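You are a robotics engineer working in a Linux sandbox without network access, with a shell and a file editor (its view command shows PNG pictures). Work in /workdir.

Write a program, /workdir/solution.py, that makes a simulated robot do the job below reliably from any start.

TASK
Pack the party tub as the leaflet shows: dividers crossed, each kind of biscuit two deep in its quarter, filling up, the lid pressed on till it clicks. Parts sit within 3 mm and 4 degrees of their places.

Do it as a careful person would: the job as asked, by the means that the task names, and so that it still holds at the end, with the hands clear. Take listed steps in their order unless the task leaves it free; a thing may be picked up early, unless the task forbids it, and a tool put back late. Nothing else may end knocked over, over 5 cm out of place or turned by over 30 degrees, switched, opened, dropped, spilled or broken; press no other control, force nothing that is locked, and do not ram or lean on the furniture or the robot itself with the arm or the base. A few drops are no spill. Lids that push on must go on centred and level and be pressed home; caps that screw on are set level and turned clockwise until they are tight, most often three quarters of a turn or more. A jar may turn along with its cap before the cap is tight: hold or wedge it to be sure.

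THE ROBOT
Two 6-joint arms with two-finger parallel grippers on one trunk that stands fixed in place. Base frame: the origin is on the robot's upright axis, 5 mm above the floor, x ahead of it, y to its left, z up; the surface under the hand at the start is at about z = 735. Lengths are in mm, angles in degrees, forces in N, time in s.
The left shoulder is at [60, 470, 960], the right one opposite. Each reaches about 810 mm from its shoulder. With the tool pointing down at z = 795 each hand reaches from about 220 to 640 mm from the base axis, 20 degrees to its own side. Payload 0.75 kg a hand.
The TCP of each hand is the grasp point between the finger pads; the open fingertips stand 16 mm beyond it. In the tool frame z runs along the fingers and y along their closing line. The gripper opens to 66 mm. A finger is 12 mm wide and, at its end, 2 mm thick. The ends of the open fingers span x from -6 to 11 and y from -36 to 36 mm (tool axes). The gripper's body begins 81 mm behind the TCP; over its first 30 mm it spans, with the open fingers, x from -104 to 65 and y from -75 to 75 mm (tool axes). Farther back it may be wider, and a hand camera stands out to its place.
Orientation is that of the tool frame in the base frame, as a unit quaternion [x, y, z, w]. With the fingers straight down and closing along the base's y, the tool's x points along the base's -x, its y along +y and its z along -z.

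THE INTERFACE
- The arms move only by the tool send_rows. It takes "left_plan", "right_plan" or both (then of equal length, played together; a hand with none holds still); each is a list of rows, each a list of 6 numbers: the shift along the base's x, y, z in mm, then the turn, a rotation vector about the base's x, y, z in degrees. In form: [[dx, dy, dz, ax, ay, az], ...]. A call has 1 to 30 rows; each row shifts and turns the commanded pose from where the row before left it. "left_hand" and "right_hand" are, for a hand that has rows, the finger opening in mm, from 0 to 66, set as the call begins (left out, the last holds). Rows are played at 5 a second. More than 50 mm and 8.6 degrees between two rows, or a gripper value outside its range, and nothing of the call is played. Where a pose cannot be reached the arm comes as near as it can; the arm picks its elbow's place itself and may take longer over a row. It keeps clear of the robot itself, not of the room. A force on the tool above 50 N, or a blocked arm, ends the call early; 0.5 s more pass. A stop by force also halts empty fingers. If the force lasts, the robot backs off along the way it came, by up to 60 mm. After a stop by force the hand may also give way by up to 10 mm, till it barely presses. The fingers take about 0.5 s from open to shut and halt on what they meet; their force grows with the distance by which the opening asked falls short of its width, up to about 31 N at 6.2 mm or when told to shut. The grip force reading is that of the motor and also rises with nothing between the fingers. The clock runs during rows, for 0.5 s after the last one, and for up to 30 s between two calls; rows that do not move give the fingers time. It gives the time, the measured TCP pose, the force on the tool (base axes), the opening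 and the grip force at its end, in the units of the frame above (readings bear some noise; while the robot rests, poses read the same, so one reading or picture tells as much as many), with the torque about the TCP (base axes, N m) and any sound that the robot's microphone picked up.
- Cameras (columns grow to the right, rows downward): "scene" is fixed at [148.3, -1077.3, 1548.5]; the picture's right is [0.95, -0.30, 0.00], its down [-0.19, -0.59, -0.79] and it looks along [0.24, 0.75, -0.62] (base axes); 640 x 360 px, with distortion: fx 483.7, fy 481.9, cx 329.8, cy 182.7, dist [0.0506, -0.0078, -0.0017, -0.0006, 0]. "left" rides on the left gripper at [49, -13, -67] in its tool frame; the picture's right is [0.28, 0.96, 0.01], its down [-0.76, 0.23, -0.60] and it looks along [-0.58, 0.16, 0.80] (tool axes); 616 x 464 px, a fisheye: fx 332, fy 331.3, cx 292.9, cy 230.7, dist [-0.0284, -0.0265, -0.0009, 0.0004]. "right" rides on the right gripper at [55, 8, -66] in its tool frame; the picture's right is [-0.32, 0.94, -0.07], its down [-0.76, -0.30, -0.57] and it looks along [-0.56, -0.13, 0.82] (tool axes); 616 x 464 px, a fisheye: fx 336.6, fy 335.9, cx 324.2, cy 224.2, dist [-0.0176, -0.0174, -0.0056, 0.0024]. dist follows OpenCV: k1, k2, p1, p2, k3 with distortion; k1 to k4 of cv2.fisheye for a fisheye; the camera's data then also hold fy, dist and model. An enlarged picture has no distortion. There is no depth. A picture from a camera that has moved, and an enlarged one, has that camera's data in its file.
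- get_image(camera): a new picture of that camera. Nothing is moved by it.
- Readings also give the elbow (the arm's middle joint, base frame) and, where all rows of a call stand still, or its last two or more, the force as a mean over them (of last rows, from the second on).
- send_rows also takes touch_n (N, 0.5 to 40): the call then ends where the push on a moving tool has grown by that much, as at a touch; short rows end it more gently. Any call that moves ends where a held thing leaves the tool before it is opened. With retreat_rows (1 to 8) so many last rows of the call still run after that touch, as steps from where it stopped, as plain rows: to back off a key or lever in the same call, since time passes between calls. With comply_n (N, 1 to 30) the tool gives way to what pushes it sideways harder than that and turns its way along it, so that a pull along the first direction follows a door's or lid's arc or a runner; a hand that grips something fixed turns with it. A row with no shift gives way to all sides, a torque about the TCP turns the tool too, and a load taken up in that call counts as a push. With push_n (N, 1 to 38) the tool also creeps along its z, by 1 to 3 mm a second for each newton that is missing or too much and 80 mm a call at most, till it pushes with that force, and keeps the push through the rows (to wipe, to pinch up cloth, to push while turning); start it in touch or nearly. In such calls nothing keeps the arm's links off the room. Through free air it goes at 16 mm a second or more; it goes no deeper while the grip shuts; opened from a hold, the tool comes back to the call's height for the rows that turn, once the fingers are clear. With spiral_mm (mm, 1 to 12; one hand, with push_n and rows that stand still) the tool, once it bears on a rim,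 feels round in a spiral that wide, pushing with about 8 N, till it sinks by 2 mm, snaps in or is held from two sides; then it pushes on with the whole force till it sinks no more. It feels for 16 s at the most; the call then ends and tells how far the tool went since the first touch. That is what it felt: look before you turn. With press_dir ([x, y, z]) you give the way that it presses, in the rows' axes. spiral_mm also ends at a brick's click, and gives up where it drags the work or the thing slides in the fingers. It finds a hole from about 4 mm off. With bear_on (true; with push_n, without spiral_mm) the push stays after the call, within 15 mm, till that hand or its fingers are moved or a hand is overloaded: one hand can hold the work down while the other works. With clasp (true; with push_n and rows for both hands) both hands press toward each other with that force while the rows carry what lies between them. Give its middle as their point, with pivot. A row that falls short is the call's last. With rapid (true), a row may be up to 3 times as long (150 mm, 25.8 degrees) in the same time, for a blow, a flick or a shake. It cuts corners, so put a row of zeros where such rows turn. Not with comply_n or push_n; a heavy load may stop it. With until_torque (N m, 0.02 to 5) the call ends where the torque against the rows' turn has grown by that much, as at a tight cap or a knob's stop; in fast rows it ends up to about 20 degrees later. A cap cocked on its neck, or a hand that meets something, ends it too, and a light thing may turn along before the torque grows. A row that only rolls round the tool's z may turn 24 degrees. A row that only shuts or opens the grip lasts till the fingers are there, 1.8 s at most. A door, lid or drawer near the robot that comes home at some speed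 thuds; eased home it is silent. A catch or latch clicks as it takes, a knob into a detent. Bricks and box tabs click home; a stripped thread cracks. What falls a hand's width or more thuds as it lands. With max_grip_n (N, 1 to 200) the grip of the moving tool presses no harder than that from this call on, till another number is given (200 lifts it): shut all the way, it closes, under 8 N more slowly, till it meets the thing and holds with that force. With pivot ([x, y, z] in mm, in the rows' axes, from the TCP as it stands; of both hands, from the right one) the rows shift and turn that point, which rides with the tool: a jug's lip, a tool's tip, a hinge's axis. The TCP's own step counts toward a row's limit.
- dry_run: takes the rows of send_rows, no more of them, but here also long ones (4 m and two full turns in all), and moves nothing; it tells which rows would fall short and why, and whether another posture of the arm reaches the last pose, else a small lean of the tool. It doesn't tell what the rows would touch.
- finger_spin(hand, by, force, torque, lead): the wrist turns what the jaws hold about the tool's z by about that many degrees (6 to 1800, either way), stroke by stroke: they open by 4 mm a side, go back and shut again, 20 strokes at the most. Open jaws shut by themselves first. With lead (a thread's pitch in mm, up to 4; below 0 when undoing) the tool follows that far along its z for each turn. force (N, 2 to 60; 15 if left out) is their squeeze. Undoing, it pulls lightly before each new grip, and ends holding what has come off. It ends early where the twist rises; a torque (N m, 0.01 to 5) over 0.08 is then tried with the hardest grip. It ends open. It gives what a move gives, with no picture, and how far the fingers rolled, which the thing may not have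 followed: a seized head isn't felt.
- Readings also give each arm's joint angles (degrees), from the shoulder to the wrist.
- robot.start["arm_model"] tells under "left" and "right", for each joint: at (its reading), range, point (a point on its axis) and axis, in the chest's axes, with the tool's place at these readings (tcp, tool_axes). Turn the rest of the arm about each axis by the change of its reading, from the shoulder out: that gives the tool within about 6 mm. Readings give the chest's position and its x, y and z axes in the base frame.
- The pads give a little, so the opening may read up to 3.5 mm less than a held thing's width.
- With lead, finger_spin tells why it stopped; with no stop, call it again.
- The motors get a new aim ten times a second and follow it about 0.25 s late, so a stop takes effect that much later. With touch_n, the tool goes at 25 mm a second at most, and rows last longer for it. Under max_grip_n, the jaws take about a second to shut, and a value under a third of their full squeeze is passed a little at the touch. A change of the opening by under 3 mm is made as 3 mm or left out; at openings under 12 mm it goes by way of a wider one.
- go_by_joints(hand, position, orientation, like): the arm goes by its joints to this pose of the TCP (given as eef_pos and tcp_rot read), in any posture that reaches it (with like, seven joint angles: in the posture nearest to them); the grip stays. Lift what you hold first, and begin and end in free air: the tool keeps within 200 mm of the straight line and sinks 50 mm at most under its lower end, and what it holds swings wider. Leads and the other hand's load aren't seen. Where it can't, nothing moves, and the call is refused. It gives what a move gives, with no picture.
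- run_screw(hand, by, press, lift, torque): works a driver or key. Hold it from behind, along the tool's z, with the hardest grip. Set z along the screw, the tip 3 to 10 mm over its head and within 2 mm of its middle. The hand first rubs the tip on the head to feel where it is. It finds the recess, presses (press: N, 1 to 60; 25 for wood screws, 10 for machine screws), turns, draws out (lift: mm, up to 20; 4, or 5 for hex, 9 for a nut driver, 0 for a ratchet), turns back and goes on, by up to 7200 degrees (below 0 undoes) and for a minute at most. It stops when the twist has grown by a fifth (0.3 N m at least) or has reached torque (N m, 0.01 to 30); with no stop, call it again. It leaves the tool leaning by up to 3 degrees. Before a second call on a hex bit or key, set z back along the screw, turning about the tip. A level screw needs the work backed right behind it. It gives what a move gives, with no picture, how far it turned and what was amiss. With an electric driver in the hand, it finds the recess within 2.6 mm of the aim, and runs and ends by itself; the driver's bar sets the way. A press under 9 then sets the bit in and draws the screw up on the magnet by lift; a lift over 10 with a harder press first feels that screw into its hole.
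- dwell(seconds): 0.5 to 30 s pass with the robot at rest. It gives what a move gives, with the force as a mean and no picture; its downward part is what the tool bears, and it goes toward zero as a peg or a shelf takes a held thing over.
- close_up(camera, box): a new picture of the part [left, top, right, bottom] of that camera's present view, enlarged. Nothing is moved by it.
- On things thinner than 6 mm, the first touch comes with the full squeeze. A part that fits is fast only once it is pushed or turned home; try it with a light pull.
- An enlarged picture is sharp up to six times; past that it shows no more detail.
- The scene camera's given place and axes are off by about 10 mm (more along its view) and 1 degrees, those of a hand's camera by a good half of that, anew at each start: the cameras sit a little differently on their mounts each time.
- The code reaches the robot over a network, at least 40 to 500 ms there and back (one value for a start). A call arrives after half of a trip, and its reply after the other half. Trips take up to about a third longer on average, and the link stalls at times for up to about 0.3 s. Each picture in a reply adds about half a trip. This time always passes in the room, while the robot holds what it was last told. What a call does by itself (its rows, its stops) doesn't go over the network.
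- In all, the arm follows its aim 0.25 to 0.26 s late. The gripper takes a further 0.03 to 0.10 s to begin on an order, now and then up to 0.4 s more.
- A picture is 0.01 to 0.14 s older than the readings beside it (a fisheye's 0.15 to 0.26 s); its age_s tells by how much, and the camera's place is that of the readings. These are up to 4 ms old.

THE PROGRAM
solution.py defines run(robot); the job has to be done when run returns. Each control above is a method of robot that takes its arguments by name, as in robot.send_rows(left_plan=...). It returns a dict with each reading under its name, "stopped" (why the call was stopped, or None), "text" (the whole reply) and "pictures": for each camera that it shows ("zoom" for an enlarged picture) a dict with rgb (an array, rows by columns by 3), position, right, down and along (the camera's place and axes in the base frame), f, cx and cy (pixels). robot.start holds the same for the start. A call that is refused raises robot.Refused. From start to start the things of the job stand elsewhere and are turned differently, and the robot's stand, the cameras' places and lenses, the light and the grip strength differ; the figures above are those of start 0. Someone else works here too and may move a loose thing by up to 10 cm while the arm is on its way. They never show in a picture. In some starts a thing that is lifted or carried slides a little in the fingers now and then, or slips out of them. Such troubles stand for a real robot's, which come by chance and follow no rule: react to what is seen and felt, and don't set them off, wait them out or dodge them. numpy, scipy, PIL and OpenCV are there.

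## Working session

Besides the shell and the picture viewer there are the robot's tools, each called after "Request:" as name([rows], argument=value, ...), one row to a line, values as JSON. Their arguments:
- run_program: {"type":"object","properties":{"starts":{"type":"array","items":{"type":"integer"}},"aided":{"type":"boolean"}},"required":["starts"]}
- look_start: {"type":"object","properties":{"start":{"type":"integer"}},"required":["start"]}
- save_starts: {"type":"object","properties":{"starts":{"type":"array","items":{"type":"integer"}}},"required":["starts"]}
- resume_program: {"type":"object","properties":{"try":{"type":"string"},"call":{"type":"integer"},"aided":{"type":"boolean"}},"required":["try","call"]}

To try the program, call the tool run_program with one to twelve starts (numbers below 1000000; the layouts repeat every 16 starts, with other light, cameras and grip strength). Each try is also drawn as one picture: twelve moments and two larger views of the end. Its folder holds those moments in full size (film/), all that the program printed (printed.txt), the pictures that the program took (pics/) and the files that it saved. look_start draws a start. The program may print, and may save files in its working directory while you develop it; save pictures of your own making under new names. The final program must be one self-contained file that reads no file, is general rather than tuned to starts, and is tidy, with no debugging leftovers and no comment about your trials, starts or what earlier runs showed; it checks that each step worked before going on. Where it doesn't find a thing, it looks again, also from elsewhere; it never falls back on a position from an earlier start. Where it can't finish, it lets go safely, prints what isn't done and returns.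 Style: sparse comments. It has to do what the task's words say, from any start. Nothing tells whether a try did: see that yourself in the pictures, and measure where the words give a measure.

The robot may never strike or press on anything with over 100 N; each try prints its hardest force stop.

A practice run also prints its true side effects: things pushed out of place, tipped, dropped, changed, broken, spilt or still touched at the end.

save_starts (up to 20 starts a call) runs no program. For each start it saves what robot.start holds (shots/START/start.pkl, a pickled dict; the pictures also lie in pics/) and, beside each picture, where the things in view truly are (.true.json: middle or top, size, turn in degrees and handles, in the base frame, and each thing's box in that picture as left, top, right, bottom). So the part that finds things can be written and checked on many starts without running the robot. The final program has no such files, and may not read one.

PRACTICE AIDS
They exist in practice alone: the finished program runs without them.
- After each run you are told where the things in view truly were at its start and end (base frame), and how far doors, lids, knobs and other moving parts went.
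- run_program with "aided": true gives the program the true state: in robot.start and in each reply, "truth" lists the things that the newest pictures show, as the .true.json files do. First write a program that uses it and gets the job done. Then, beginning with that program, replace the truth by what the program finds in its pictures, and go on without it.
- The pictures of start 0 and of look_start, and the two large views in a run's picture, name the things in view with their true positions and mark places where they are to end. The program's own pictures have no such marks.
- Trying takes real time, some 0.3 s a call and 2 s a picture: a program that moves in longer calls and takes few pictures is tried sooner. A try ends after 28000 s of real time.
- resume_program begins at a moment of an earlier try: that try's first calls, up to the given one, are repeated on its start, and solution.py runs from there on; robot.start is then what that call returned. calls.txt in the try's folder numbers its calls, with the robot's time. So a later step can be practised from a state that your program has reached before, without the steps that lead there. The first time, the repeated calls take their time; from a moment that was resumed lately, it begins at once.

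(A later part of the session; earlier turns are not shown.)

```bash
cd /workdir && cat src/h_job.py
```

```text
# ---------------------------------------------------------------- the job

CLEAR_HEIGHT = 92.0
SOFT_GRIP, FULL_GRIP = 5, 200
BISCUIT_TOLERANCE = 2.2
GROUND = np.stack(np.mgrid[180:620:2.0, -480:320:2.0, 0:1], -1)[:, :, 0]


def cheapest(options, surcharge, what):
    """The best plan of these (cost, *plan); the slow surcharge is worked out only where it may matter."""
    least, best = np.inf, None
    for cost, *plan in sorted(options, key=lambda option: option[0]):
        if cost >= least:
            break
        cost += surcharge(*plan)
        if cost < least:
            least, best = cost, plan
    if best is None:
        raise Failed(f"{what} is out of reach")
    return best


def depth_in(points, spot):
    """How far a spot lies inside the outline round these points, seen from above."""
    return cv2.pointPolygonTest(cv2.convexHull(np.float32(points)[:, :2].copy()), (spot[0], spot[1]), True)


class Job:
    def __init__(self, robot):
        self.world = World(robot.start)
        self.arms = {side: Arm(robot, self.world, side) for side in SHOULDERS}
        self.left, self.right = self.arms["left"], self.arms["right"]
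        self.eyes = Eyes(robot, self.world, self.arms)
        self.order = None
        self.spots = []
        self.fitted = []
        self.stacks = [[] for _ in QUARTERS]
        self.unchecked = set()
        self.lost = []
        self.last_used = self.right
        self.flip = 0
        self.way_up = []
        self.fumbles = 0

    # ------------------------------------------------------------ getting about

    def place(self, name, offset=(0, 0, 0)):
        return apply(self.world.pose(name), np.array(offset) * self.world.scale)

    def on_table(self, x, y, height=0.0):
        return np.array([x, y, self.world.pose("table")[2, 3] + height])

    def other(self, arm):
        return self.left if arm is self.right else self.right

    def holder(self):
        return next((arm for arm in self.arms.values() if arm.held), None)

    def nearest_arm(self, point):
        return min(self.arms.values(), key=lambda arm: norm(point - SHOULDERS[arm.side]))

    def raised(self, T):
        lowest = min(apply(T, FINGERTIP)[2], apply(T, HAND_CORNERS)[:, 2].min())
        return shifted(T, UP * max(self.on_table(0, 0, CLEAR_HEIGHT)[2] - lowest, 0))

    def rise(self, arm):
        T = self.raised(arm.pose)
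        if T[2, 3] > arm.pose[2, 3] + 8:
            arm.go(shifted(arm.pose, 4 * UP), shifted(arm.pose, 8 * UP), T, step=12)

    def park(self, arm):
        T = frame(pointing(0), SHOULDERS[arm.side] + [260, 0, 20])
        if norm(difference(T, arm.pose)[:3]) > 40:
            self.rise(arm)
            arm.go(shifted(arm.pose, UP * max(T[2, 3] - 60 - arm.pose[2, 3], 0) / 2), T)

    def travel(self, arm, T, **options):
        """Goes to a pose over the top of everything, with the other arm out of the way."""
        self.last_used = arm
        if np.sign(SHOULDERS[arm.side][1]) * (T[1, 3] - self.other(arm).pose[1, 3]) < 380:
            self.park(self.other(arm))
        if norm(T[:2, 3] - arm.pose[:2, 3]) < 15 and norm(difference(T, arm.pose)[3:]) < 8:
            arm.go(T, step=12, **options)
        else:
            self.rise(arm)
            arm.go(self.raised(T), T, **options)

    def viewpoint(self, arm, R, target, distance, aside=0.0):
        """The tool's pose that has a target in the part of the camera's view that the fingers leave free."""
        eye = self.world.pose(arm.side + " camera", arm.side)[:3, 3]
        ray = unit(np.array([-0.08 if arm.held else -0.27, aside - eye[1] / 170, 1.0]))
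        return frame(R, target - R @ (eye + distance * ray)), R @ ray

    def aim(self, arm, target, distance, heading=None, pitch=0):
        """Looks down at a point."""
        wanted, fuss = (arm.bearing(target), 0.04) if heading is None else (heading, 0.5)
        options = [(lean + fuss * abs(turn), self.viewpoint(arm, pointing(wanted + turn, lean), target, distance)[0])
                   for lean, turn in itertools.product(range(pitch, 50, 5), range(-120, 121, 30))]
        self.travel(arm, *cheapest(options, arm.barrier, "a viewpoint"), opening=None if arm.held else 66)

    def peek(self, arm, target, direction):
        """Looks at a point along about this direction."""
        options = []
        for turn, lean, aside in itertools.product(range(-120, 121, 20), range(-30, 31, 10), (-0.35, 0, 0.35)):
            T, ray = self.viewpoint(arm, pointing(arm.bearing(target) + turn, lean), target, 185, aside)
            options.append((angle_between(ray, direction) + abs(turn) / 20 + abs(lean) / 5 + 10 * abs(aside), T))
        self.travel(arm, *cheapest(options, arm.barrier, "a viewpoint"), opening=66)

    def locate(self, arm, name):
        """Finds the tub or the lid again, from ever farther off."""
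        for distance, x, y in ((230, 0, 0), (320, 0, 0), (320, 0, -110), (320, 0, 110), (320, 100, 0), (320, -70, 0)):
            self.aim(arm, self.place(name) + [x, y, 20], distance)
            if self.eyes.find(self.eyes.look(arm.side), name):
                return
        raise Failed(f"the {name} is no longer to be seen")

    # ------------------------------------------------------------ looking the table over

    def tour(self):
        """Pictures of the whole table, the likeliest parts first."""
        for x in (380, 500, 270):
            for arm, ys in ((self.right, (-90, -250, -410, -570)), (self.left, (300, 150, 0))):
                for y in ys:
                    self.aim(arm, self.on_table(x, y), 330, 0, -10)
                    yield self.eyes.look(arm.side), y == 0

    def survey(self):
        eyes, tubs = self.eyes, []
        for side, arm in self.arms.items():
            if not eyes.calibrate(side, eyes.lenses[side]):
                self.aim(arm, self.on_table(380, SHOULDERS[side][1] / 4), 300, 0)
                if not eyes.calibrate(side, eyes.take(side)):
                    raise Failed(f"the {side} camera does not show the fingers")
        for view, round_done in self.tour():
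            below = self.world.pose(view.camera)[:3, 3]
            if "lid" not in eyes.things:
                any(score > 0.6 and eyes.adopt(view, "lid", LID, T, 0.75, 40)
                    for score, T in eyes.candidates(view, LID, below, 350, 2))
            elif norm((self.place("lid") - below)[:2]) < 300:
                eyes.find(view, "lid")
            eyes.notice_biscuits(view, (0.5, 0.4))
            tubs += eyes.candidates(view, TUB, below, 350, 6)
            if round_done and "lid" in eyes.things and eyes.loose and self.pick_out_tub(tubs):
                return
        raise Failed("the tub, its lid and the biscuits were not all found")

    def pick_out_tub(self, candidates):
        tried = []
        for _, T in sorted(candidates, key=lambda candidate: -candidate[0]):
            centre = T[:3, 3]
            if (len(tried) == 4 or norm(centre - self.place("lid")) < 130
                    or any(norm(centre - other) < 60 for other in tried)
                    or any(norm(centre - self.place(name)) < 85 for name in self.eyes.loose)):
                continue
            tried.append(centre)
            arm = self.nearest_arm(centre)
            self.aim(arm, centre + 20 * UP, 230)
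            view = self.eyes.look(arm.side)
            for _, near in self.eyes.candidates(view, TUB, centre, 110, 3):
                if self.eyes.adopt(view, "tub", TUB, frame(rot_z(wrap(yaw_of(near), 90)), near[:3, 3]), 0.7, 32):
                    return True
        return False

    def find_clear_spots(self):
        """Notes where a biscuit could be set down. Only between the things on it is there sure to be table."""
        eyes, maps = self.eyes, []
        for target in (np.mean([self.place(name) for name in eyes.loose], 0), self.place("tub", (0, 60, 0))):
            arm = self.nearest_arm(target)
            self.aim(arm, target + [30, 0, 0], 330, 0, -10)
            view = eyes.look(arm.side)
            eyes.notice_biscuits(view, (0.5, 0.4))
            maps.append(eyes.clutter(view, GROUND + self.on_table(0, 0, 3)))
        clutter = np.nan_to_num(np.fmax(*maps), nan=0.2)
        tray = [self.place(name) for name in eyes.loose]
        for spot in tray:
            clutter[norm((GROUND - spot)[..., :2]) < 31] = 0
        clutter = ndimage.uniform_filter(clutter, 29)[::5, ::5]
        table = np.concatenate([spot + ring(25, 0, 8) for spot in tray]
                               + [self.place(name, around([[75, 75, 0]], 4)) for name in ("tub", "lid")])
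        self.spots = [(200 * mess + 10 * (depth_in(tray, spot) < -8), spot + TRAY_FLOOR * UP * (depth_in(tray, spot) > -30))
                      for spot, mess in zip(GROUND[::5, ::5].reshape(-1, 3), clutter.ravel())
                      if mess < 0.25 and depth_in(table, spot) > 0]

    def read_leaflet(self):
        for across, pitch, distance in ((-40, 40, 400), (100, 40, 400), (-160, 35, 360), (220, 35, 360)):
            target = self.place("tub", (370, across, 110))
            arm = self.nearest_arm(self.place("tub", (0, across, 0)))
            self.aim(arm, target, distance, yaw_of(self.world.pose("tub")), pitch)
            self.order = self.eyes.read_leaflet(arm.side)
            if self.order:
                return
        raise Failed("the leaflet could not be read")

    # ------------------------------------------------------------ taking and letting go

    def close_on(self, arm, name, force, widths, play, middle=(0, 0, 0), face=None):
        """Shuts the fingers, which centre the thing and turn the face with this normal square to themselves."""
        opening = arm.grip(0, force)
        if not widths[0] < opening < widths[1]:
            arm.grip(max(opening, widths[1]) + 4)
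            raise Failed(f"the fingers missed the {name}")
        arm.held, grip, self.fumbles = name, arm.side + " grip", 0
        self.world.link(grip, arm.side, frame(p=FINGERTIP - 6 * UP), np.zeros(6))
        T, middle = self.world.pose(name, grip), np.array(middle) * self.world.scale
        R = T[:3, :3]
        if face is not None:
            R = rot(np.degrees(np.cross(R @ face, [0, np.sign(R[1] @ face), 0]))) @ R
        self.world.link(name, grip, frame(R, apply(T, middle) * [1, 0, 1] - R @ middle), play)

    def lift(self, arm, way):
        """Lifts a wide part, first drawing it this way out from under the robot's platform if need be."""
        points = self.place(arm.held, np.concatenate(self.eyes.things[arm.held].bodies))
        nearest = points[abs(points[:, 1]) < PLATFORM_HALF + 12, 0].min(initial=np.inf)
        out = way / max(abs(way[0]), 0.5) * np.sign(way[0]) * max(PLATFORM_FRONT + 14 - nearest, 0)
        height = 80 if points[:, 0].min() > PLATFORM_FRONT + 55 else PLATFORM_TOP + 30 - points[:, 2].min()
        self.way_up = [shifted(arm.pose, shift) for shift in (3 * UP, out + 7 * UP, out + 25 * UP, out + height * UP)]
        arm.go(*self.way_up[:3], step=5)
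        arm.go(self.way_up[3], step=12)

    def let_go(self, arm, wider):
        arm.held = None
        arm.grip(arm.opening + wider)
        self.rise(arm)

    def note_loss(self, name):
        """Forgets how a thing lies that has fallen or been disturbed."""
        where = self.place(name)
        if kind_of(name) in KINDS:
            self.eyes.loose.discard(name)
            self.lost.append((name, self.on_table(*where[:2], 15)))
        else:
            self.eyes.stand(name, FALLEN_LID if name == "lid" else divider(SLOTS[name], "pale"), self.world.pose(name))

    def put_down(self, arm):
        """Frees a hand: a biscuit goes to a clear spot, another part back to where it was taken from."""
        name = arm.held
        if kind_of(name) in KINDS:
            self.set_down(arm)
        else:
            self.travel(arm, self.way_up[-1], within=2)
            arm.glide(*self.way_up[-2::-1], step=6)
            self.note_loss(name)
            self.let_go(arm, 16)

    def contents(self):
        return self.fitted + [stack[-1] for stack in self.stacks if stack]

    def watch(self, arm):
        """Measures the held thing and the tub under it in one picture. Tells whether the tub is still there."""
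        view = self.eyes.look(arm.side)
        if not self.eyes.track_held(view, arm) and arm.held not in SLOTS:
            raise Failed(f"the {arm.held} has shifted in the fingers")
        self.world.fade("tub", 1.0, spread(0.8, 0, 0, 0.4))
        return self.eyes.track_tub(view, self.contents(), arm.held != "lid")

    def hover(self, arm, target, **options):
        """Holds a thing at a pose over the tub until a picture of both confirms it."""
        for _ in range(4):
            if angle_between(target()[:3, 2], arm.pose[:3, 2]) > 12 and not arm.reaches(target()):
                break
            self.travel(arm, target(), within=1.6, **options)
            if not self.watch(arm):
                self.locate(self.other(arm) if arm.held == "lid" else arm, "tub")
            elif arm.miss(target(), **options) < 3.5:
                return
        raise Failed(f"the {arm.held} could not be lined up with the tub")

    def look_into_tub(self, arm, towards):
        """Measures the tub and its contents from above. Returns the parts that are about where they should be."""
        self.world.fade("tub", 1.0, spread(1.5, 0, 0, 0.7))
        for _ in range(2):
            self.aim(arm, self.place("tub", (*towards, 20)), 185, pitch=-10)
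            view = self.eyes.look(arm.side)
            if arm.held:
                self.eyes.track_held(view, arm)
            if self.eyes.find(view, "tub") or self.eyes.track_tub(view, self.fitted):
                return [name for name in self.contents() if self.eyes.track(view, name)]
            self.locate(arm, "tub")
        raise Failed("the tub cannot be made out")

    def room(self, T, opening, skip=None):
        """The least gap between the hand at this pose and the table, the tub, its dividers or a biscuit."""
        world, k = self.world, self.world.scale
        points, corners = apply(T, finger_points(opening)), apply(T, HAND_CORNERS)
        local = apply(inverse(world.pose("tub")), points) / k
        far, near, z = abs(local[:, :2]).max(1), abs(local[:, :2]).min(1), local[:, 2]
        wall = TUB_FOOT_HALF - 1.25 + (TUB_HALF - TUB_FOOT_HALF) * z / TUB_HEIGHT
        gaps = [z.min(), np.maximum(abs(far - wall) - 1.25, 3 * (z - TUB_HEIGHT)).min(),
                np.max([near - 1.5, far - DIVIDER_HALF, 3 * (z - TUB_FLOOR - DIVIDER_HEIGHT)], 0).min()]
        if min(gaps[1:]) < -0.6:
            return -np.inf
        gaps += [self.eyes.biscuit_gap(name, points) for name in self.eyes.loose.union(*self.stacks) if name != skip]
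        for name, top in (("tub", TUB_HEIGHT), ("lid", BOARD_TOP + KNOB_TOP)):
            over = abs(apply(inverse(world.pose(name)), corners)[:, :2]).max(1) < TUB_HALF * k + 25
            gaps.append((corners[:, 2] - self.on_table(0, 0)[2] - np.where(over, top, 14) * k).min())
< truncated lines 296-541 >
...n packers if max(needs[arm] - 6, pitch) <= least + 3]
        arm, pitch = min(direct or [(arm, 3) for arm in needs], key=lambda pair: needs[pair[0]] + pair[1])
        view = None
        if tilt_of(self.world.pose(name)) < 15:
            self.aim(arm, self.place(name, BISCUIT_MIDDLE), 180)
            view = eyes.look(arm.side)
            if name not in eyes.notice_biscuits(view) and not (name in eyes.loose and eyes.track(view, name)):
                eyes.loose.discard(name)
                raise Failed(f"the {name} has moved")
        self.take_biscuit(arm, name, *self.biscuit_hold(arm, name, view, pitch))

    def deliver_biscuit(self, arm):
        """Seats the held biscuit in its quarter, or sets it down if this hold or this arm won't do."""
        world, name = self.world, arm.held
        quarter = self.order.index(kind_of(name))
        layer = len(self.stacks[quarter])
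        plan = self.quarter_plan(arm, quarter, world.pose(name, arm.side)[:3, 2])
        if not plan or plan[0] > self.packers(quarter)[0][1] + 9 or layer > min(map(len, self.stacks)):
            return self.set_down(arm)
        wider = 4.5 + 2 * layer

        def seat(height, roll=0):
            R = pointing(yaw_of(world.pose("tub")) + plan[1], plan[0], roll)
            middle = BISCUIT_MIDDLE * world.scale
            return frame(R, self.biscuit_seat(quarter) + height * UP + middle - R @ apply(world.pose(name, arm.side), middle))

        def surcharge(height, roll):
            return arm.barrier(seat(height, roll)) + 20 * (self.room(seat(height, roll), arm.opening + wider) < 0.5)

        self.hover(arm, lambda: seat(58 - 12 * layer))
        # the fingers get deeper if they lean away from the wall, which is higher than the divider
        low, roll = cheapest([(height + abs(roll) / 3, height, roll) for height in np.arange(2, 10, 0.5)
                              for roll in range(-5, 6)], surcharge, "the tub's floor")
        arm.go(seat(low + 14, roll), seat(low + 8, roll), within=1.5, step=10)
        self.watch(arm)
        arm.go(seat(low, roll), within=0.9, lever=20, upright=0.35, step=3)
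        self.stack(name, quarter)
        self.let_go(arm, wider)

    def check_quarter(self, quarter):
        """Measures the top biscuit of a quarter, and strikes it off the stack if it is out of place."""
        stack = self.stacks[quarter]
        if stack:
            name = stack[-1]
            self.world.fade(name, 1.0, spread(3.5, 0, 0, 0))
            if name not in self.look_into_tub(self.last_used, QUARTERS[quarter] * 0.7):
                return self.note_loss(stack.pop())
            if norm((self.place(name) - self.biscuit_seat(quarter))[:2]) > BISCUIT_TOLERANCE:
                return self.eyes.loose.add(stack.pop())
        self.unchecked.remove(quarter)

    # ------------------------------------------------------------ stray biscuits

    def find_stray(self):
        """Finds the lost biscuit, however it lies: near where it was lost, or else anywhere on the table."""
        eyes, (name, where), tried = self.eyes, self.lost[-1], []
        kind = kind_of(name)
        known = eyes.of_kind(kind) + self.stacks[self.order.index(kind)]
        if len(known) > 1:
            self.lost.pop()
            return
        arm = self.nearest_arm(where)
        self.aim(arm, where, 260, pitch=-15)
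        for view, _ in itertools.chain([(eyes.look(arm.side), None)], self.tour()):
            eyes.track(view, "tub")
            centre, radius = (self.world.pose(view.camera)[:3, 3], 200) if tried else (where, 130)
            for point in [*eyes.blobs([view], kind, known, centre, radius, np.array([15.0])), where]:
                if all(norm(point - other) > 25 for other in tried):
                    tried.append(point)
                    if self.inspect_stray(name, known, point):
                        self.lost.pop()
                        return
        raise Failed(f"the {name} was not found")

    def inspect_stray(self, name, known, point):
        """Looks at a point from three sides, and enters the biscuit if it is there."""
        world, eyes, arm, views = self.world, self.eyes, self.nearest_arm(point), []
        if self.least_pitch(arm, point + [30, 0, 0]) > 36:
            return False
        tub = world.pose("tub")
        slants = ring(0.5, -1, 3)
        if eyes.in_tub(point, 10):
            # through the clear walls, as the dividers would be in the way
            slants = np.array([[0, 0, -1], [-0.55, 0, -1], [0, -0.55, -1]]) * np.sign(apply(inverse(tub), point))
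        for number, slant in enumerate(slants):
            self.peek(arm, point, tub[:3, :3] @ unit(slant))
            view = eyes.look(arm.side)
            if eyes.in_tub(point, 60):
                world.fade("tub", 1.0, spread(2, 0, 0, 1) * (number == 0))
                eyes.track_tub(view, self.fitted)
            views.append(eyes.pin(view, f"viewpoint {number}"))
        T = eyes.fit_stray(views, kind_of(name), known, point)
        if T is None:
            return False
        parent = "tub" if eyes.in_tub(T[:3, 3]) else "table"
        world.link(name, parent, inverse(world.pose(parent)) @ T, spread(1.0 if parent == "tub" else 6, 1.0, 2, 2))
        eyes.things[name] = biscuit(kind_of(name), "any" if parent == "tub" else "colour")
        eyes.loose.add(name)
        return True

    def drag(self, name, shift):
        """Slides a biscuit along under the shut fingertips, which bear on it lightly."""
        eyes, normal, fingers = self.eyes, self.world.pose(name)[:3, 2], finger_points(0)
        uphill = BISCUIT_RADIUS * self.world.scale * unit(UP - normal[2] * normal) * (abs(normal[2]) < 0.6)
        origin, top = self.place(name), self.place(name, BISCUIT_MIDDLE) + uphill

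        def touch(heading, lean, ahead):
            poses = (tips_at(pointing(heading, lean), top + ahead * unit(shift) + z * UP) for z in np.arange(18, -12, -0.25))
            return next((T for T in poses if eyes.biscuit_gap(name, apply(T, fingers)) < 0), None)

        def surcharge(arm, heading, lean, ahead):
            rough = tips_at(pointing(heading, lean), top)
            T = None if arm.barrier(shifted(rough, 45 * UP), shifted(rough, shift)) else touch(heading, lean, ahead)
            return np.inf if T is None else self.squeeze(T, 0, name) + self.squeeze(shifted(T, shift), 0, name)

        arm, *plan = cheapest([(abs(lean) + abs(turn) / 30 + ahead + 5 * (arm is not self.last_used),
                                arm, arm.bearing(top) + turn, lean, ahead) for arm in self.arms.values()
                               for lean in range(-20, 26, 5) for turn in range(-90, 91, 30) for ahead in (0, 4, 8)],
                              surcharge, f"the top of the {name}")
        T = touch(*plan)
        self.travel(arm, shifted(T, 45 * UP), opening=0)
        eyes.track_tub(eyes.look(arm.side), self.contents() + [name])
        T = shifted(T, self.place(name) - origin)
        arm.go(shifted(T, 7 * UP), within=1.2, upright=1, step=8)
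        arm.go(shifted(T, -2.5 * UP), step=1.5, in_touch=True)
        T = shifted(T, np.r_[(arm.tips - apply(T, FINGERTIP))[:2], -2.5])
        # the soft joints make the tips fall short by a little
        arm.go(T, shifted(T, shift + 1.2 * unit(shift)), step=2, in_touch=True)
        self.rise(arm)

    def sort_out(self, name):
        """Takes one step with a biscuit that lies wrongly in the tub: slides it home, takes it out or frees it."""
        world, middle = self.world, self.place(name, BISCUIT_MIDDLE)
        quarter = min(range(4), key=lambda quarter: norm((self.biscuit_seat(quarter) - middle)[:2]))
        shift = (self.biscuit_seat(quarter) - middle) * [1, 1, 0]
        self.unchecked.add(quarter)
        if (self.order[quarter] == kind_of(name) and not self.stacks[quarter] and tilt_of(world.pose(name)) < 8
                and self.place(name)[2] < self.biscuit_seat(quarter)[2] + 5):
            if norm(shift) > BISCUIT_TOLERANCE - 0.5:
                self.drag(name, shift)
            return self.stack(name, quarter)
        for arm, pitch in self.packers(quarter):
            try:
                hold = self.biscuit_hold(arm, name, None, pitch)
            except Failed:
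                continue
            return self.take_biscuit(arm, name, *hold)
        self.drag(name, shift if abs(world.pose(name)[2, 2]) > 0.98 else 9 * unit(shift))
        self.note_loss(name)

    def strays(self):
        """The biscuits that lie wrongly in the tub, from the top down."""
        return sorted((name for name in self.eyes.loose if self.eyes.in_tub(self.place(name, BISCUIT_MIDDLE))),
                      key=lambda name: -self.place(name, BISCUIT_MIDDLE)[2])

    def pack_biscuits(self):
        for _ in range(70):
            arm, quarter = self.holder(), min(range(4), key=lambda quarter: len(self.stacks[quarter]))
            if arm and (self.lost or self.strays()):
                self.set_down(arm)
            elif self.lost:
                self.find_stray()
            elif self.strays():
                self.sort_out(self.strays()[0])
            elif self.unchecked:
                self.check_quarter(min(self.unchecked))
            elif arm:
                self.deliver_biscuit(arm)
            elif len(self.stacks[quarter]) < 2:
                self.fetch_biscuit(quarter)
            else:
                return
        raise Failed("the biscuits do not stay in their places")

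    # ------------------------------------------------------------ the lid

    def lid_seat(self, turn, height=0.0):
        return self.world.pose("tub") @ frame(rot_z(turn), (LID_SEAT * self.world.scale + height) * UP)

    def take_lid(self):
        world, arm = self.world, self.right
        self.locate(arm, "lid")
        options = []
        for heading, pitch, turn in itertools.product(range(0, 360, 15), range(0, 31, 5), range(0, 360, 90)):
            hold = tips_at(pointing(heading, pitch), (16 * world.scale + pitch / 10) * UP)
            options.append((pitch + abs(wrap(heading, 90)) / 10, hold, turn))
        hold, self.flip = cheapest(
            options, lambda T, turn: self.effort(arm, world.pose("lid") @ T, self.lid_seat(turn) @ T), "the lid")

        def grasp(height):
            return world.pose("lid") @ shifted(hold, height * UP)

        self.travel(arm, grasp(40), within=2, opening=46)
        if not self.eyes.track(self.eyes.look(arm.side), "lid"):
            raise Failed("the lid has moved")
        arm.go(grasp(22), within=2)
        arm.go(grasp(0), within=1.3, step=6)
        self.close_on(arm, "lid", FULL_GRIP, (17, 33), [1, 0.5, 1.3, 0.5, 0.6, 1])
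        for stack in self.stacks:
            self.eyes.things[stack[-1]] = biscuit(kind_of(stack[-1]), "any")
        self.lift(arm, np.array([1.0, 0, 0]))
        return arm

    def set_lid(self):
        world = self.world
        arm = self.holder() or self.take_lid()

        def seat(height):
            return self.lid_seat(self.flip, height) @ inverse(world.pose("lid", arm.side))

        self.hover(arm, lambda: seat(60), lever=80)
        self.hover(arm, lambda: seat(20), lever=80)
        arm.clicked = False
        arm.go(seat(11), within=1.1, lever=80, upright=0.3, step=3)
        arm.go(seat(2.5), step=2)
        world.link("lid", "tub", inverse(world.pose("tub")) @ self.lid_seat(self.flip, 2), spread(3, 3, 2, 2))
        self.eyes.things["lid"] = FALLEN_LID
        self.let_go(arm, 18)

    def lid_is_square(self):
        """Measures the lid against the parts seen through it. Tells whether it lies centred and level."""
        arm, eyes = self.right, self.eyes
        self.aim(arm, self.place("lid", 20 * UP), 165, pitch=-10)
        self.world.fade("tub", 1.0, spread(3, 0, 0, 1))
        self.world.fade("lid", 1.0, spread(2, 2, 1, 1))
        view = eyes.look(arm.side)
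        seen = eyes.track(view, "lid", start=self.world.pose("lid"))
        view.hidden += eyes.patch(view, "lid")
        seen = seen and eyes.track_tub(view, self.contents(), False)
        error = difference(self.world.pose("lid"), self.lid_seat(self.flip))
        return seen and norm(error[:2]) < 2.5 and abs(error[3:]).max() < 1.7

    def press_lid(self):
        arm = self.right
        knob = self.place("lid", (0, 0, KNOB_TOP))
        R = pointing(arm.bearing(knob), self.least_pitch(arm, knob))
        self.travel(arm, tips_at(R, knob + 25 * UP), opening=0)
        arm.go(tips_at(R, knob + 10 * UP), within=1.5)
        arm.go(tips_at(R, knob), step=2)
        for force in (8, 14, 20, 25, 30, 34, 38, 41):
            arm.press(force)
            if arm.clicked:
                break
        arm.press(0)
        arm.go(shifted(arm.pose, 10 * UP), shifted(arm.pose, 80 * UP), step=10)

    def close_tub(self):
        if not (self.right.clicked and self.world.links["lid"][0] == "tub"):
            self.set_lid()
        for _ in range(2):
            if not self.lid_is_square() and not self.right.clicked:
                raise Failed("the lid lies askew on the tub")
            self.press_lid()
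            if self.right.clicked:
                return
        raise Failed("the lid did not click")

    # ------------------------------------------------------------ the whole

    def recover(self):
        """Gets the hands clear after a step has failed, and notes what can no longer be trusted."""
        arm = self.holder()
        if arm and arm.grip(0) < 0.8:
            self.note_loss(arm.held)
            arm.held = None
            if self.eyes.in_tub(arm.tips, 60):
                self.unchecked = set(range(4))
        elif arm:
            self.fumbles += 1
            if self.fumbles > 1:
                self.put_down(arm)
        elif "tub" in self.eyes.things and self.strays() and not self.lost:
            self.note_loss(self.strays()[0])
        for arm in self.arms.values():
            self.rise(arm)

    def withdraw(self):
        if self.holder():
            self.put_down(self.holder())
        for arm in self.arms.values():
            self.park(arm)


def run(robot):
    job = Job(robot)

    def attempt(label, step, tries):
        for count in range(tries):
            try:
                if count:
                    job.recover()
                step()
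                return True
            except (Failed, robot.Refused) as problem:
                print(f"{label}: {problem}")
        return False

    steps = [("look the table over", job.survey, 2), ("find clear spots", job.find_clear_spots, 2),
             ("read the leaflet", job.read_leaflet, 2), ("cross the dividers", job.cross_dividers, 8),
             ("pack the biscuits", job.pack_biscuits, 12), ("press the lid on", job.close_tub, 8)]
    while steps and attempt(*steps[0]):
        del steps[0]
    attempt("clear the hands", job.withdraw, 3)
    if steps:
        print("Not done:", "; ".join(label for label, _, _ in steps))
```

```bash
cd /workdir && sed -n 294,545p src/h_job.py
```

```text
            over = abs(apply(inverse(world.pose(name)), corners)[:, :2]).max(1) < TUB_HALF * k + 25
            gaps.append((corners[:, 2] - self.on_table(0, 0)[2] - np.where(over, top, 14) * k).min())
        return min(gaps)

    def squeeze(self, T, opening, skip):
        """The cost of a tight place for the hand."""
        return 10 * max(2.0 - self.room(T, opening, skip), 0)

    # ------------------------------------------------------------ dividers

    def find_divider(self, name):
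        eyes, arm = self.eyes, self.right
        guesses = [self.place(name)] if name in eyes.things else []
        away = unit((self.place("lid") - self.place("tub")) * [1, 1, 0])
        guesses += [self.place("lid") + 150 * rot_z(turn) @ away for turn in (0, 50, -50, 110, -110)]
        for guess in guesses:
            guess = np.maximum(guess, [230, -np.inf, 0])
            self.aim(arm, guess, 280, 0)
            lines = eyes.divider_lines(eyes.look(arm.side), guess, 150)
            for T in lines:
                centre = T[:3, 3]
                heading = wrap(yaw_of(T), 180)
                across = rot_z(heading)[:, 1]
                across = across * np.sign(across @ (centre - self.place("lid")))
                for side in (1, -1):
                    self.aim(arm, centre + 75 * side * across + 17 * UP, 210, heading)
                    view = eyes.look(arm.side, centre + ring(115, 17, 12))
                    if eyes.identify_divider(view, centre, name):
                        return
        raise Failed(f"the {name} was not found")

    def divider_seat(self, name, flip, height=0.0):
        turn = 90 * (SLOTS[name] > 0) + flip
        return self.world.pose("tub") @ frame(rot_z(turn), (TUB_FLOOR * self.world.scale + height) * UP)

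    def effort(self, arm, *poses):
        """A cost for how far the wrist has to twist for these poses, endless if one is out of reach."""
        return arm.barrier(*poses) + sum(abs(self.world.joints_for(arm.side, T)[5]) for T in poses) / 35

    def take_divider(self, name):
        world, arm = self.world, self.right
        self.find_divider(name)
        # beyond the slot, so that the camera keeps it in view
        tips = [22, 0, DIVIDER_HEIGHT * world.scale - 13]
        options = [(abs(pitch), tips_at(pointing(turn, pitch), rot_z(turn) @ tips), flip)
                   for turn, pitch, flip in itertools.product((0, 180), range(-20, 31, 5), (0, 180))]
        hold, self.flip = cheapest(
            options, lambda T, flip: self.effort(arm, world.pose(name) @ T, self.divider_seat(name, flip) @ T), f"the {name}")

        def grasp(height):
            return shifted(world.pose(name) @ hold, height * UP)

        self.travel(arm, grasp(30), within=2, opening=20)
        if not self.eyes.track(self.eyes.look(arm.side), name, 0.45, 8):
            raise Failed(f"the {name} has moved")
        arm.go(grasp(20), within=1.5)
        arm.go(grasp(0), within=1.2, step=5)
        self.eyes.track(self.eyes.look(arm.side), name, 0.45, 6)
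        if arm.miss(grasp(0)) > 1.2:
            arm.go(grasp(0), within=1.2)
        self.close_on(arm, name, FULL_GRIP, (0.8, 6), [1.2, 0.12, 1.5, 0.25, 0.4, 0.3], face=[0, 1, 0])
        self.eyes.track_held(self.eyes.look(arm.side), arm)
        self.eyes.things[name] = divider(SLOTS[name], "any")
        self.lift(arm, world.pose(name)[:3, 0])
        return arm

    def fit_divider(self, name):
        world = self.world
        arm = self.holder() or self.take_divider(name)

        def seat(height, turn=0):
            return self.divider_seat(name, self.flip + turn, height * world.scale) @ inverse(world.pose(name, arm.side))

        self.hover(arm, lambda: seat(60), lever=76)
        # turned aside, its ends pass the rim with room to spare
        aside = min((-14, 14), key=lambda turn: arm.barrier(seat(40, turn)))
        arm.go(seat(52, aside), within=2, lever=76, step=6)
        arm.go(seat(40, aside), within=1.7, lever=50, upright=1, step=3)
        arm.go(seat(40), within=1.6, lever=76, upright=0.7, step=2)
        self.watch(arm)
        arm.go(seat(38), within=1.0, lever=76, upright=0.3, step=3)
        for height in (24, 10, 0.5):
            arm.go(seat(height), step=3)
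            if arm.pose[2, 3] - seat(height)[2, 3] > 4.5:
                raise Failed(f"the {name} stuck on its way down")
        world.link(name, "tub", inverse(world.pose("tub")) @ self.divider_seat(name, self.flip),
                   spread(0.7, 0.4, 0.7, 0.4))
        self.fitted.append(name)
        self.let_go(arm, 10)

    def cross_dividers(self):
        for name in SLOTS:
            if name not in self.fitted:
                self.fit_divider(name)
            if not any(name in self.look_into_tub(self.right, towards) for towards in ((-25, -25), (30, 30), (-30, 30))):
                raise Failed(f"the {name} is not to be seen in its place")

    # ------------------------------------------------------------ biscuits

    def biscuit_seat(self, quarter):
        """Where the next biscuit of a quarter goes."""
        return self.place("tub", [*QUARTERS[quarter], TUB_FLOOR + len(self.stacks[quarter]) * BISCUIT_HEIGHT])

    def stack(self, name, quarter):
        """Enters a biscuit as seated, subject to a check."""
        seat = apply(inverse(self.world.pose("tub")), self.biscuit_seat(quarter))
        self.world.link(name, "tub", frame(p=seat), spread(0, 0.5, 1, 1))
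        self.eyes.things[name] = biscuit(kind_of(name))
        self.eyes.loose.discard(name)
        self.stacks[quarter].append(name)
        self.unchecked.add(quarter)

    def quarter_plan(self, arm, quarter, normal=None):
        """(pitch, turn) to hold a biscuit level in its quarter, the fingers square to the dividers, or None."""
        seat, yaw = self.biscuit_seat(quarter), yaw_of(self.world.pose("tub"))
        plans = []
        for turn, pitch in itertools.product((-180, -90, 0, 90), range(-6, 25, 3)):
            R = pointing(yaw + turn, pitch)
            tilt = 0 if normal is None else angle_between(R[2], normal)
            if tilt < 12 and all(arm.reaches(tips_at(R, seat + height * UP)) for height in (8, 66)):
                plans.append((abs(pitch) + tilt ** 2 / 10 + abs(wrap(yaw + turn - arm.bearing(seat))) / 45, pitch, turn))
        return min(plans)[1:] if plans else None

    def packers(self, quarter):
        """The arms that can fill a quarter, the better one first, with the pitch that each needs."""
        plans = [(arm, self.quarter_plan(arm, quarter)) for arm in (self.right, self.left)]
        pitches = sorted(((arm, plan[0]) for arm, plan in plans if plan), key=lambda pair: pair[1])
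        if not pitches:
            raise Failed("the tub is out of reach")
        return pitches

    def least_pitch(self, arm, point):
        bearing = arm.bearing(point)
        turns = (0, 90, -90, 120, -120) if point[0] < 280 else (0,)
        return next((pitch for pitch in range(0, 37, 3) for turn in turns
                     if arm.reaches(tips_at(pointing(bearing + turn, pitch), point))), np.inf)

    def biscuit_hold(self, arm, name, view, pitch):
        """How best to take a biscuit as it lies, by its rim or its faces, so that it is level at this pitch:
        the tool's turn, the tips' offset from the biscuit's middle, and the opening."""
        radius = BISCUIT_RADIUS * self.world.scale
        middle, normal = self.place(name, BISCUIT_MIDDLE), self.world.pose(name)[:3, 2]
        pads = around([[x, radius + y, 0] for x in (-8, -4, 0, 4, 8) for y in (4, 6, 8, 10, 13)], 2)
        level, options = pointing(0, pitch)[2], []
        for heading in yaw_of(self.world.pose("tub")) + np.arange(0, 360, 15):
            crowd = np.nan_to_num(self.eyes.clutter(view, middle + pads @ rot_z(heading).T), nan=0.3).mean() if view else 0
            for lean, roll in itertools.product(range(-42, 43, 3), [0] if view else (0, 4, -4, 9, -9, 18, -18, 30, -30)):
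                R = pointing(heading, lean, roll)
                _, across, along = normal @ R
                cost = (60 * crowd + abs(wrap(heading - arm.bearing(middle))) / 45 + (lean ** 2 + roll ** 2) / 60
                        + angle_between(normal @ R, level) * (3 if normal[2] < -0.5 else 1))
                if abs(across) < 0.2:
                    depth = 4 * (1 - along ** 2) * (abs(normal[2]) < 0.9)
                    options += [(cost + 40 * abs(across) + abs(back) + 2 * high + 11 - wider,
                                 R, back * R[:, 0] + (depth - high) * R[:, 2], 2 * radius + wider)
                                for back, high, wider in ((0, 0, 11), (0, 1.5, 5), (-4, 1.5, 5), (4, 1.5, 5))]
                elif abs(across) > 0.94:
                    edge = (5 - radius) * unit(R[:, 2] - along * normal)
                    options.append((cost + 300 * (1 - abs(across)), R, edge + 5 * R[:, 2], 22))

        def surcharge(R, offset, opening):
            T = tips_at(R, middle + offset)
            return arm.barrier(T, T @ frame(p=-24 * UP)) or self.squeeze(T, opening, name)

        return cheapest(options, surcharge, f"the {name}")

    def take_biscuit(self, arm, name, R, offset, opening):
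        eyes, k = self.eyes, self.world.scale
        inside = eyes.in_tub(self.place(name))
        plain = not inside and tilt_of(self.world.pose(name)) < 15

        def grasp(distance):
            return tips_at(R, self.place(name, BISCUIT_MIDDLE) + offset - distance * R[:, 2])

        self.travel(arm, grasp(24 if plain else 45), within=2, opening=opening if opening > 30 else 50)
        view = eyes.look(arm.side)
        if inside:
            eyes.track_tub(view, self.fitted)
        if not eyes.track(view, name) and plain:
            eyes.notice_biscuits(view)
            raise Failed(f"the {name} has moved")
        arm.go(grasp(11 if plain else 26), within=1.3, step=6, opening=opening)
        arm.go(grasp(0), within=1.4, upright=0.8, step=4)
        if opening > 30:
            self.close_on(arm, name, SOFT_GRIP, 2 * k * BISCUIT_RADIUS + np.array([-7, 4]), spread(1.5, 1, 2, 1), BISCUIT_MIDDLE)
        else:
            self.close_on(arm, name, SOFT_GRIP, (7, 19), spread(2, 2, 2, 2), BISCUIT_MIDDLE, UP)
        eyes.loose.remove(name)
        eyes.things[name] = biscuit(kind_of(name))
        self.rise(arm)

    def set_down(self, giver):
        """Sets the held biscuit down, as nearly filling up as can be, where its packer gets a good hold of it."""
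        world, eyes, name = self.world, self.eyes, giver.held
        taker = self.packers(self.order.index(kind_of(name)))[0][0]
        others = np.array([self.place(other) for other in eyes.loose] + [self.place("lid")])
        spots = []
        for cost, spot in self.spots:
            spot = self.on_table(*spot)
            gap = min(norm((others - spot)[:, :2]).min() - 2 * BISCUIT_RADIUS * world.scale,
                      abs(apply(inverse(world.pose("tub")), spot)[:2]).max() - (TUB_HALF + 30) * world.scale)
            if gap > 4:
                stretch = [max(norm((spot - SHOULDERS[arm.side])[:2]) - 560, 0) for arm in (giver, taker)]
                spots.append((cost + max(16 - gap, 0) + stretch[0] / 4 + stretch[1] / 2 + max(280 - spot[0], 0) / 3
                              + norm(spot - SHOULDERS[taker.side]) / 30, spot))
        spots.sort(key=lambda pair: pair[0])

        def rest(spot, heading, lean, roll, height):
            R, held = pointing(heading, lean, roll), world.pose(name, giver.side)
            depth = BISCUIT_HEIGHT / 2 * abs(R[2] @ held[:3, 2]) + BISCUIT_RADIUS * norm(R[:2] @ held[:3, 2])
            return frame(R, spot + (depth * world.scale + height) * UP - R @ apply(held, BISCUIT_MIDDLE * world.scale))

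        def surcharge(*plan):
            return giver.barrier(rest(*plan, 0), rest(*plan, 40)) or self.squeeze(rest(*plan, 1), giver.opening + 9, name)

        leans = []
        for lean, roll in itertools.product(range(-48, 52, 3), (0, -20, 20, -36, 36)):
            tilt = angle_between(pointing(0, lean, roll)[2], world.pose(name, giver.side)[:3, 2])
            # up to about 100 degrees it stands on its rim, beyond that it falls on its face
            leans.append((min(tilt ** 2 / 12, 1.5 * tilt) + lean ** 2 / 100 + abs(roll) / 2 if tilt < 99 else 500 - tilt, lean, roll))
        plan = cheapest([(cost + more + abs(turn) / 45, spot, giver.bearing(spot) + turn, lean, roll)
                         for cost, spot in spots[:8] + spots[8::len(spots) // 24 + 1]
                         for more, lean, roll in sorted(leans)[:16] for turn in range(-150, 181, 30)],
                        surcharge, "a clear spot on the table")
        self.travel(giver, rest(*plan, 25), within=2.5)
        eyes.track_held(eyes.look(giver.side), giver)
        giver.go(rest(*plan, 8), within=2, upright=1, step=8)
        giver.go(rest(*plan, 1.5), step=3)
        tilt, giver.held = tilt_of(world.pose(name)), None
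        world.link(name, "table", frame(p=plan[0] - self.on_table(0, 0)), spread(4, 2, 1, 1))
        eyes.loose.add(name)
        if tilt > 25 or self.fumbles:
            self.note_loss(name)
        giver.grip(giver.opening + 9)
        giver.go(giver.pose @ frame(p=-24 * UP), step=8)
        self.rise(giver)

    def fetch_biscuit(self, quarter):
        """Takes a biscuit for a quarter, if possible with an arm that can also seat it."""
        eyes, kind, packers = self.eyes, self.order[quarter], self.packers(quarter)
        packer, least = packers[0]
        if not eyes.of_kind(kind):
            self.lost.append((f"{kind} biscuit {next(eyes.serial)}", self.place("tub", (0, 220, 15))))
            return
        name = min(eyes.of_kind(kind), key=lambda name: (tilt_of(self.world.pose(name)) < 15,
                                                         norm(self.place(name) - SHOULDERS[packer.side])))
        needs = {arm: self.least_pitch(arm, self.place(name)) for arm in self.arms.values()}
        direct = [(arm, pitch) for arm, pitch in packers if max(needs[arm] - 6, pitch) <= least + 3]
        arm, pitch = min(direct or [(arm, 3) for arm in needs], key=lambda pair: needs[pair[0]] + pair[1])
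        view = None
        if tilt_of(self.world.pose(name)) < 15:
            self.aim(arm, self.place(name, BISCUIT_MIDDLE), 180)
```

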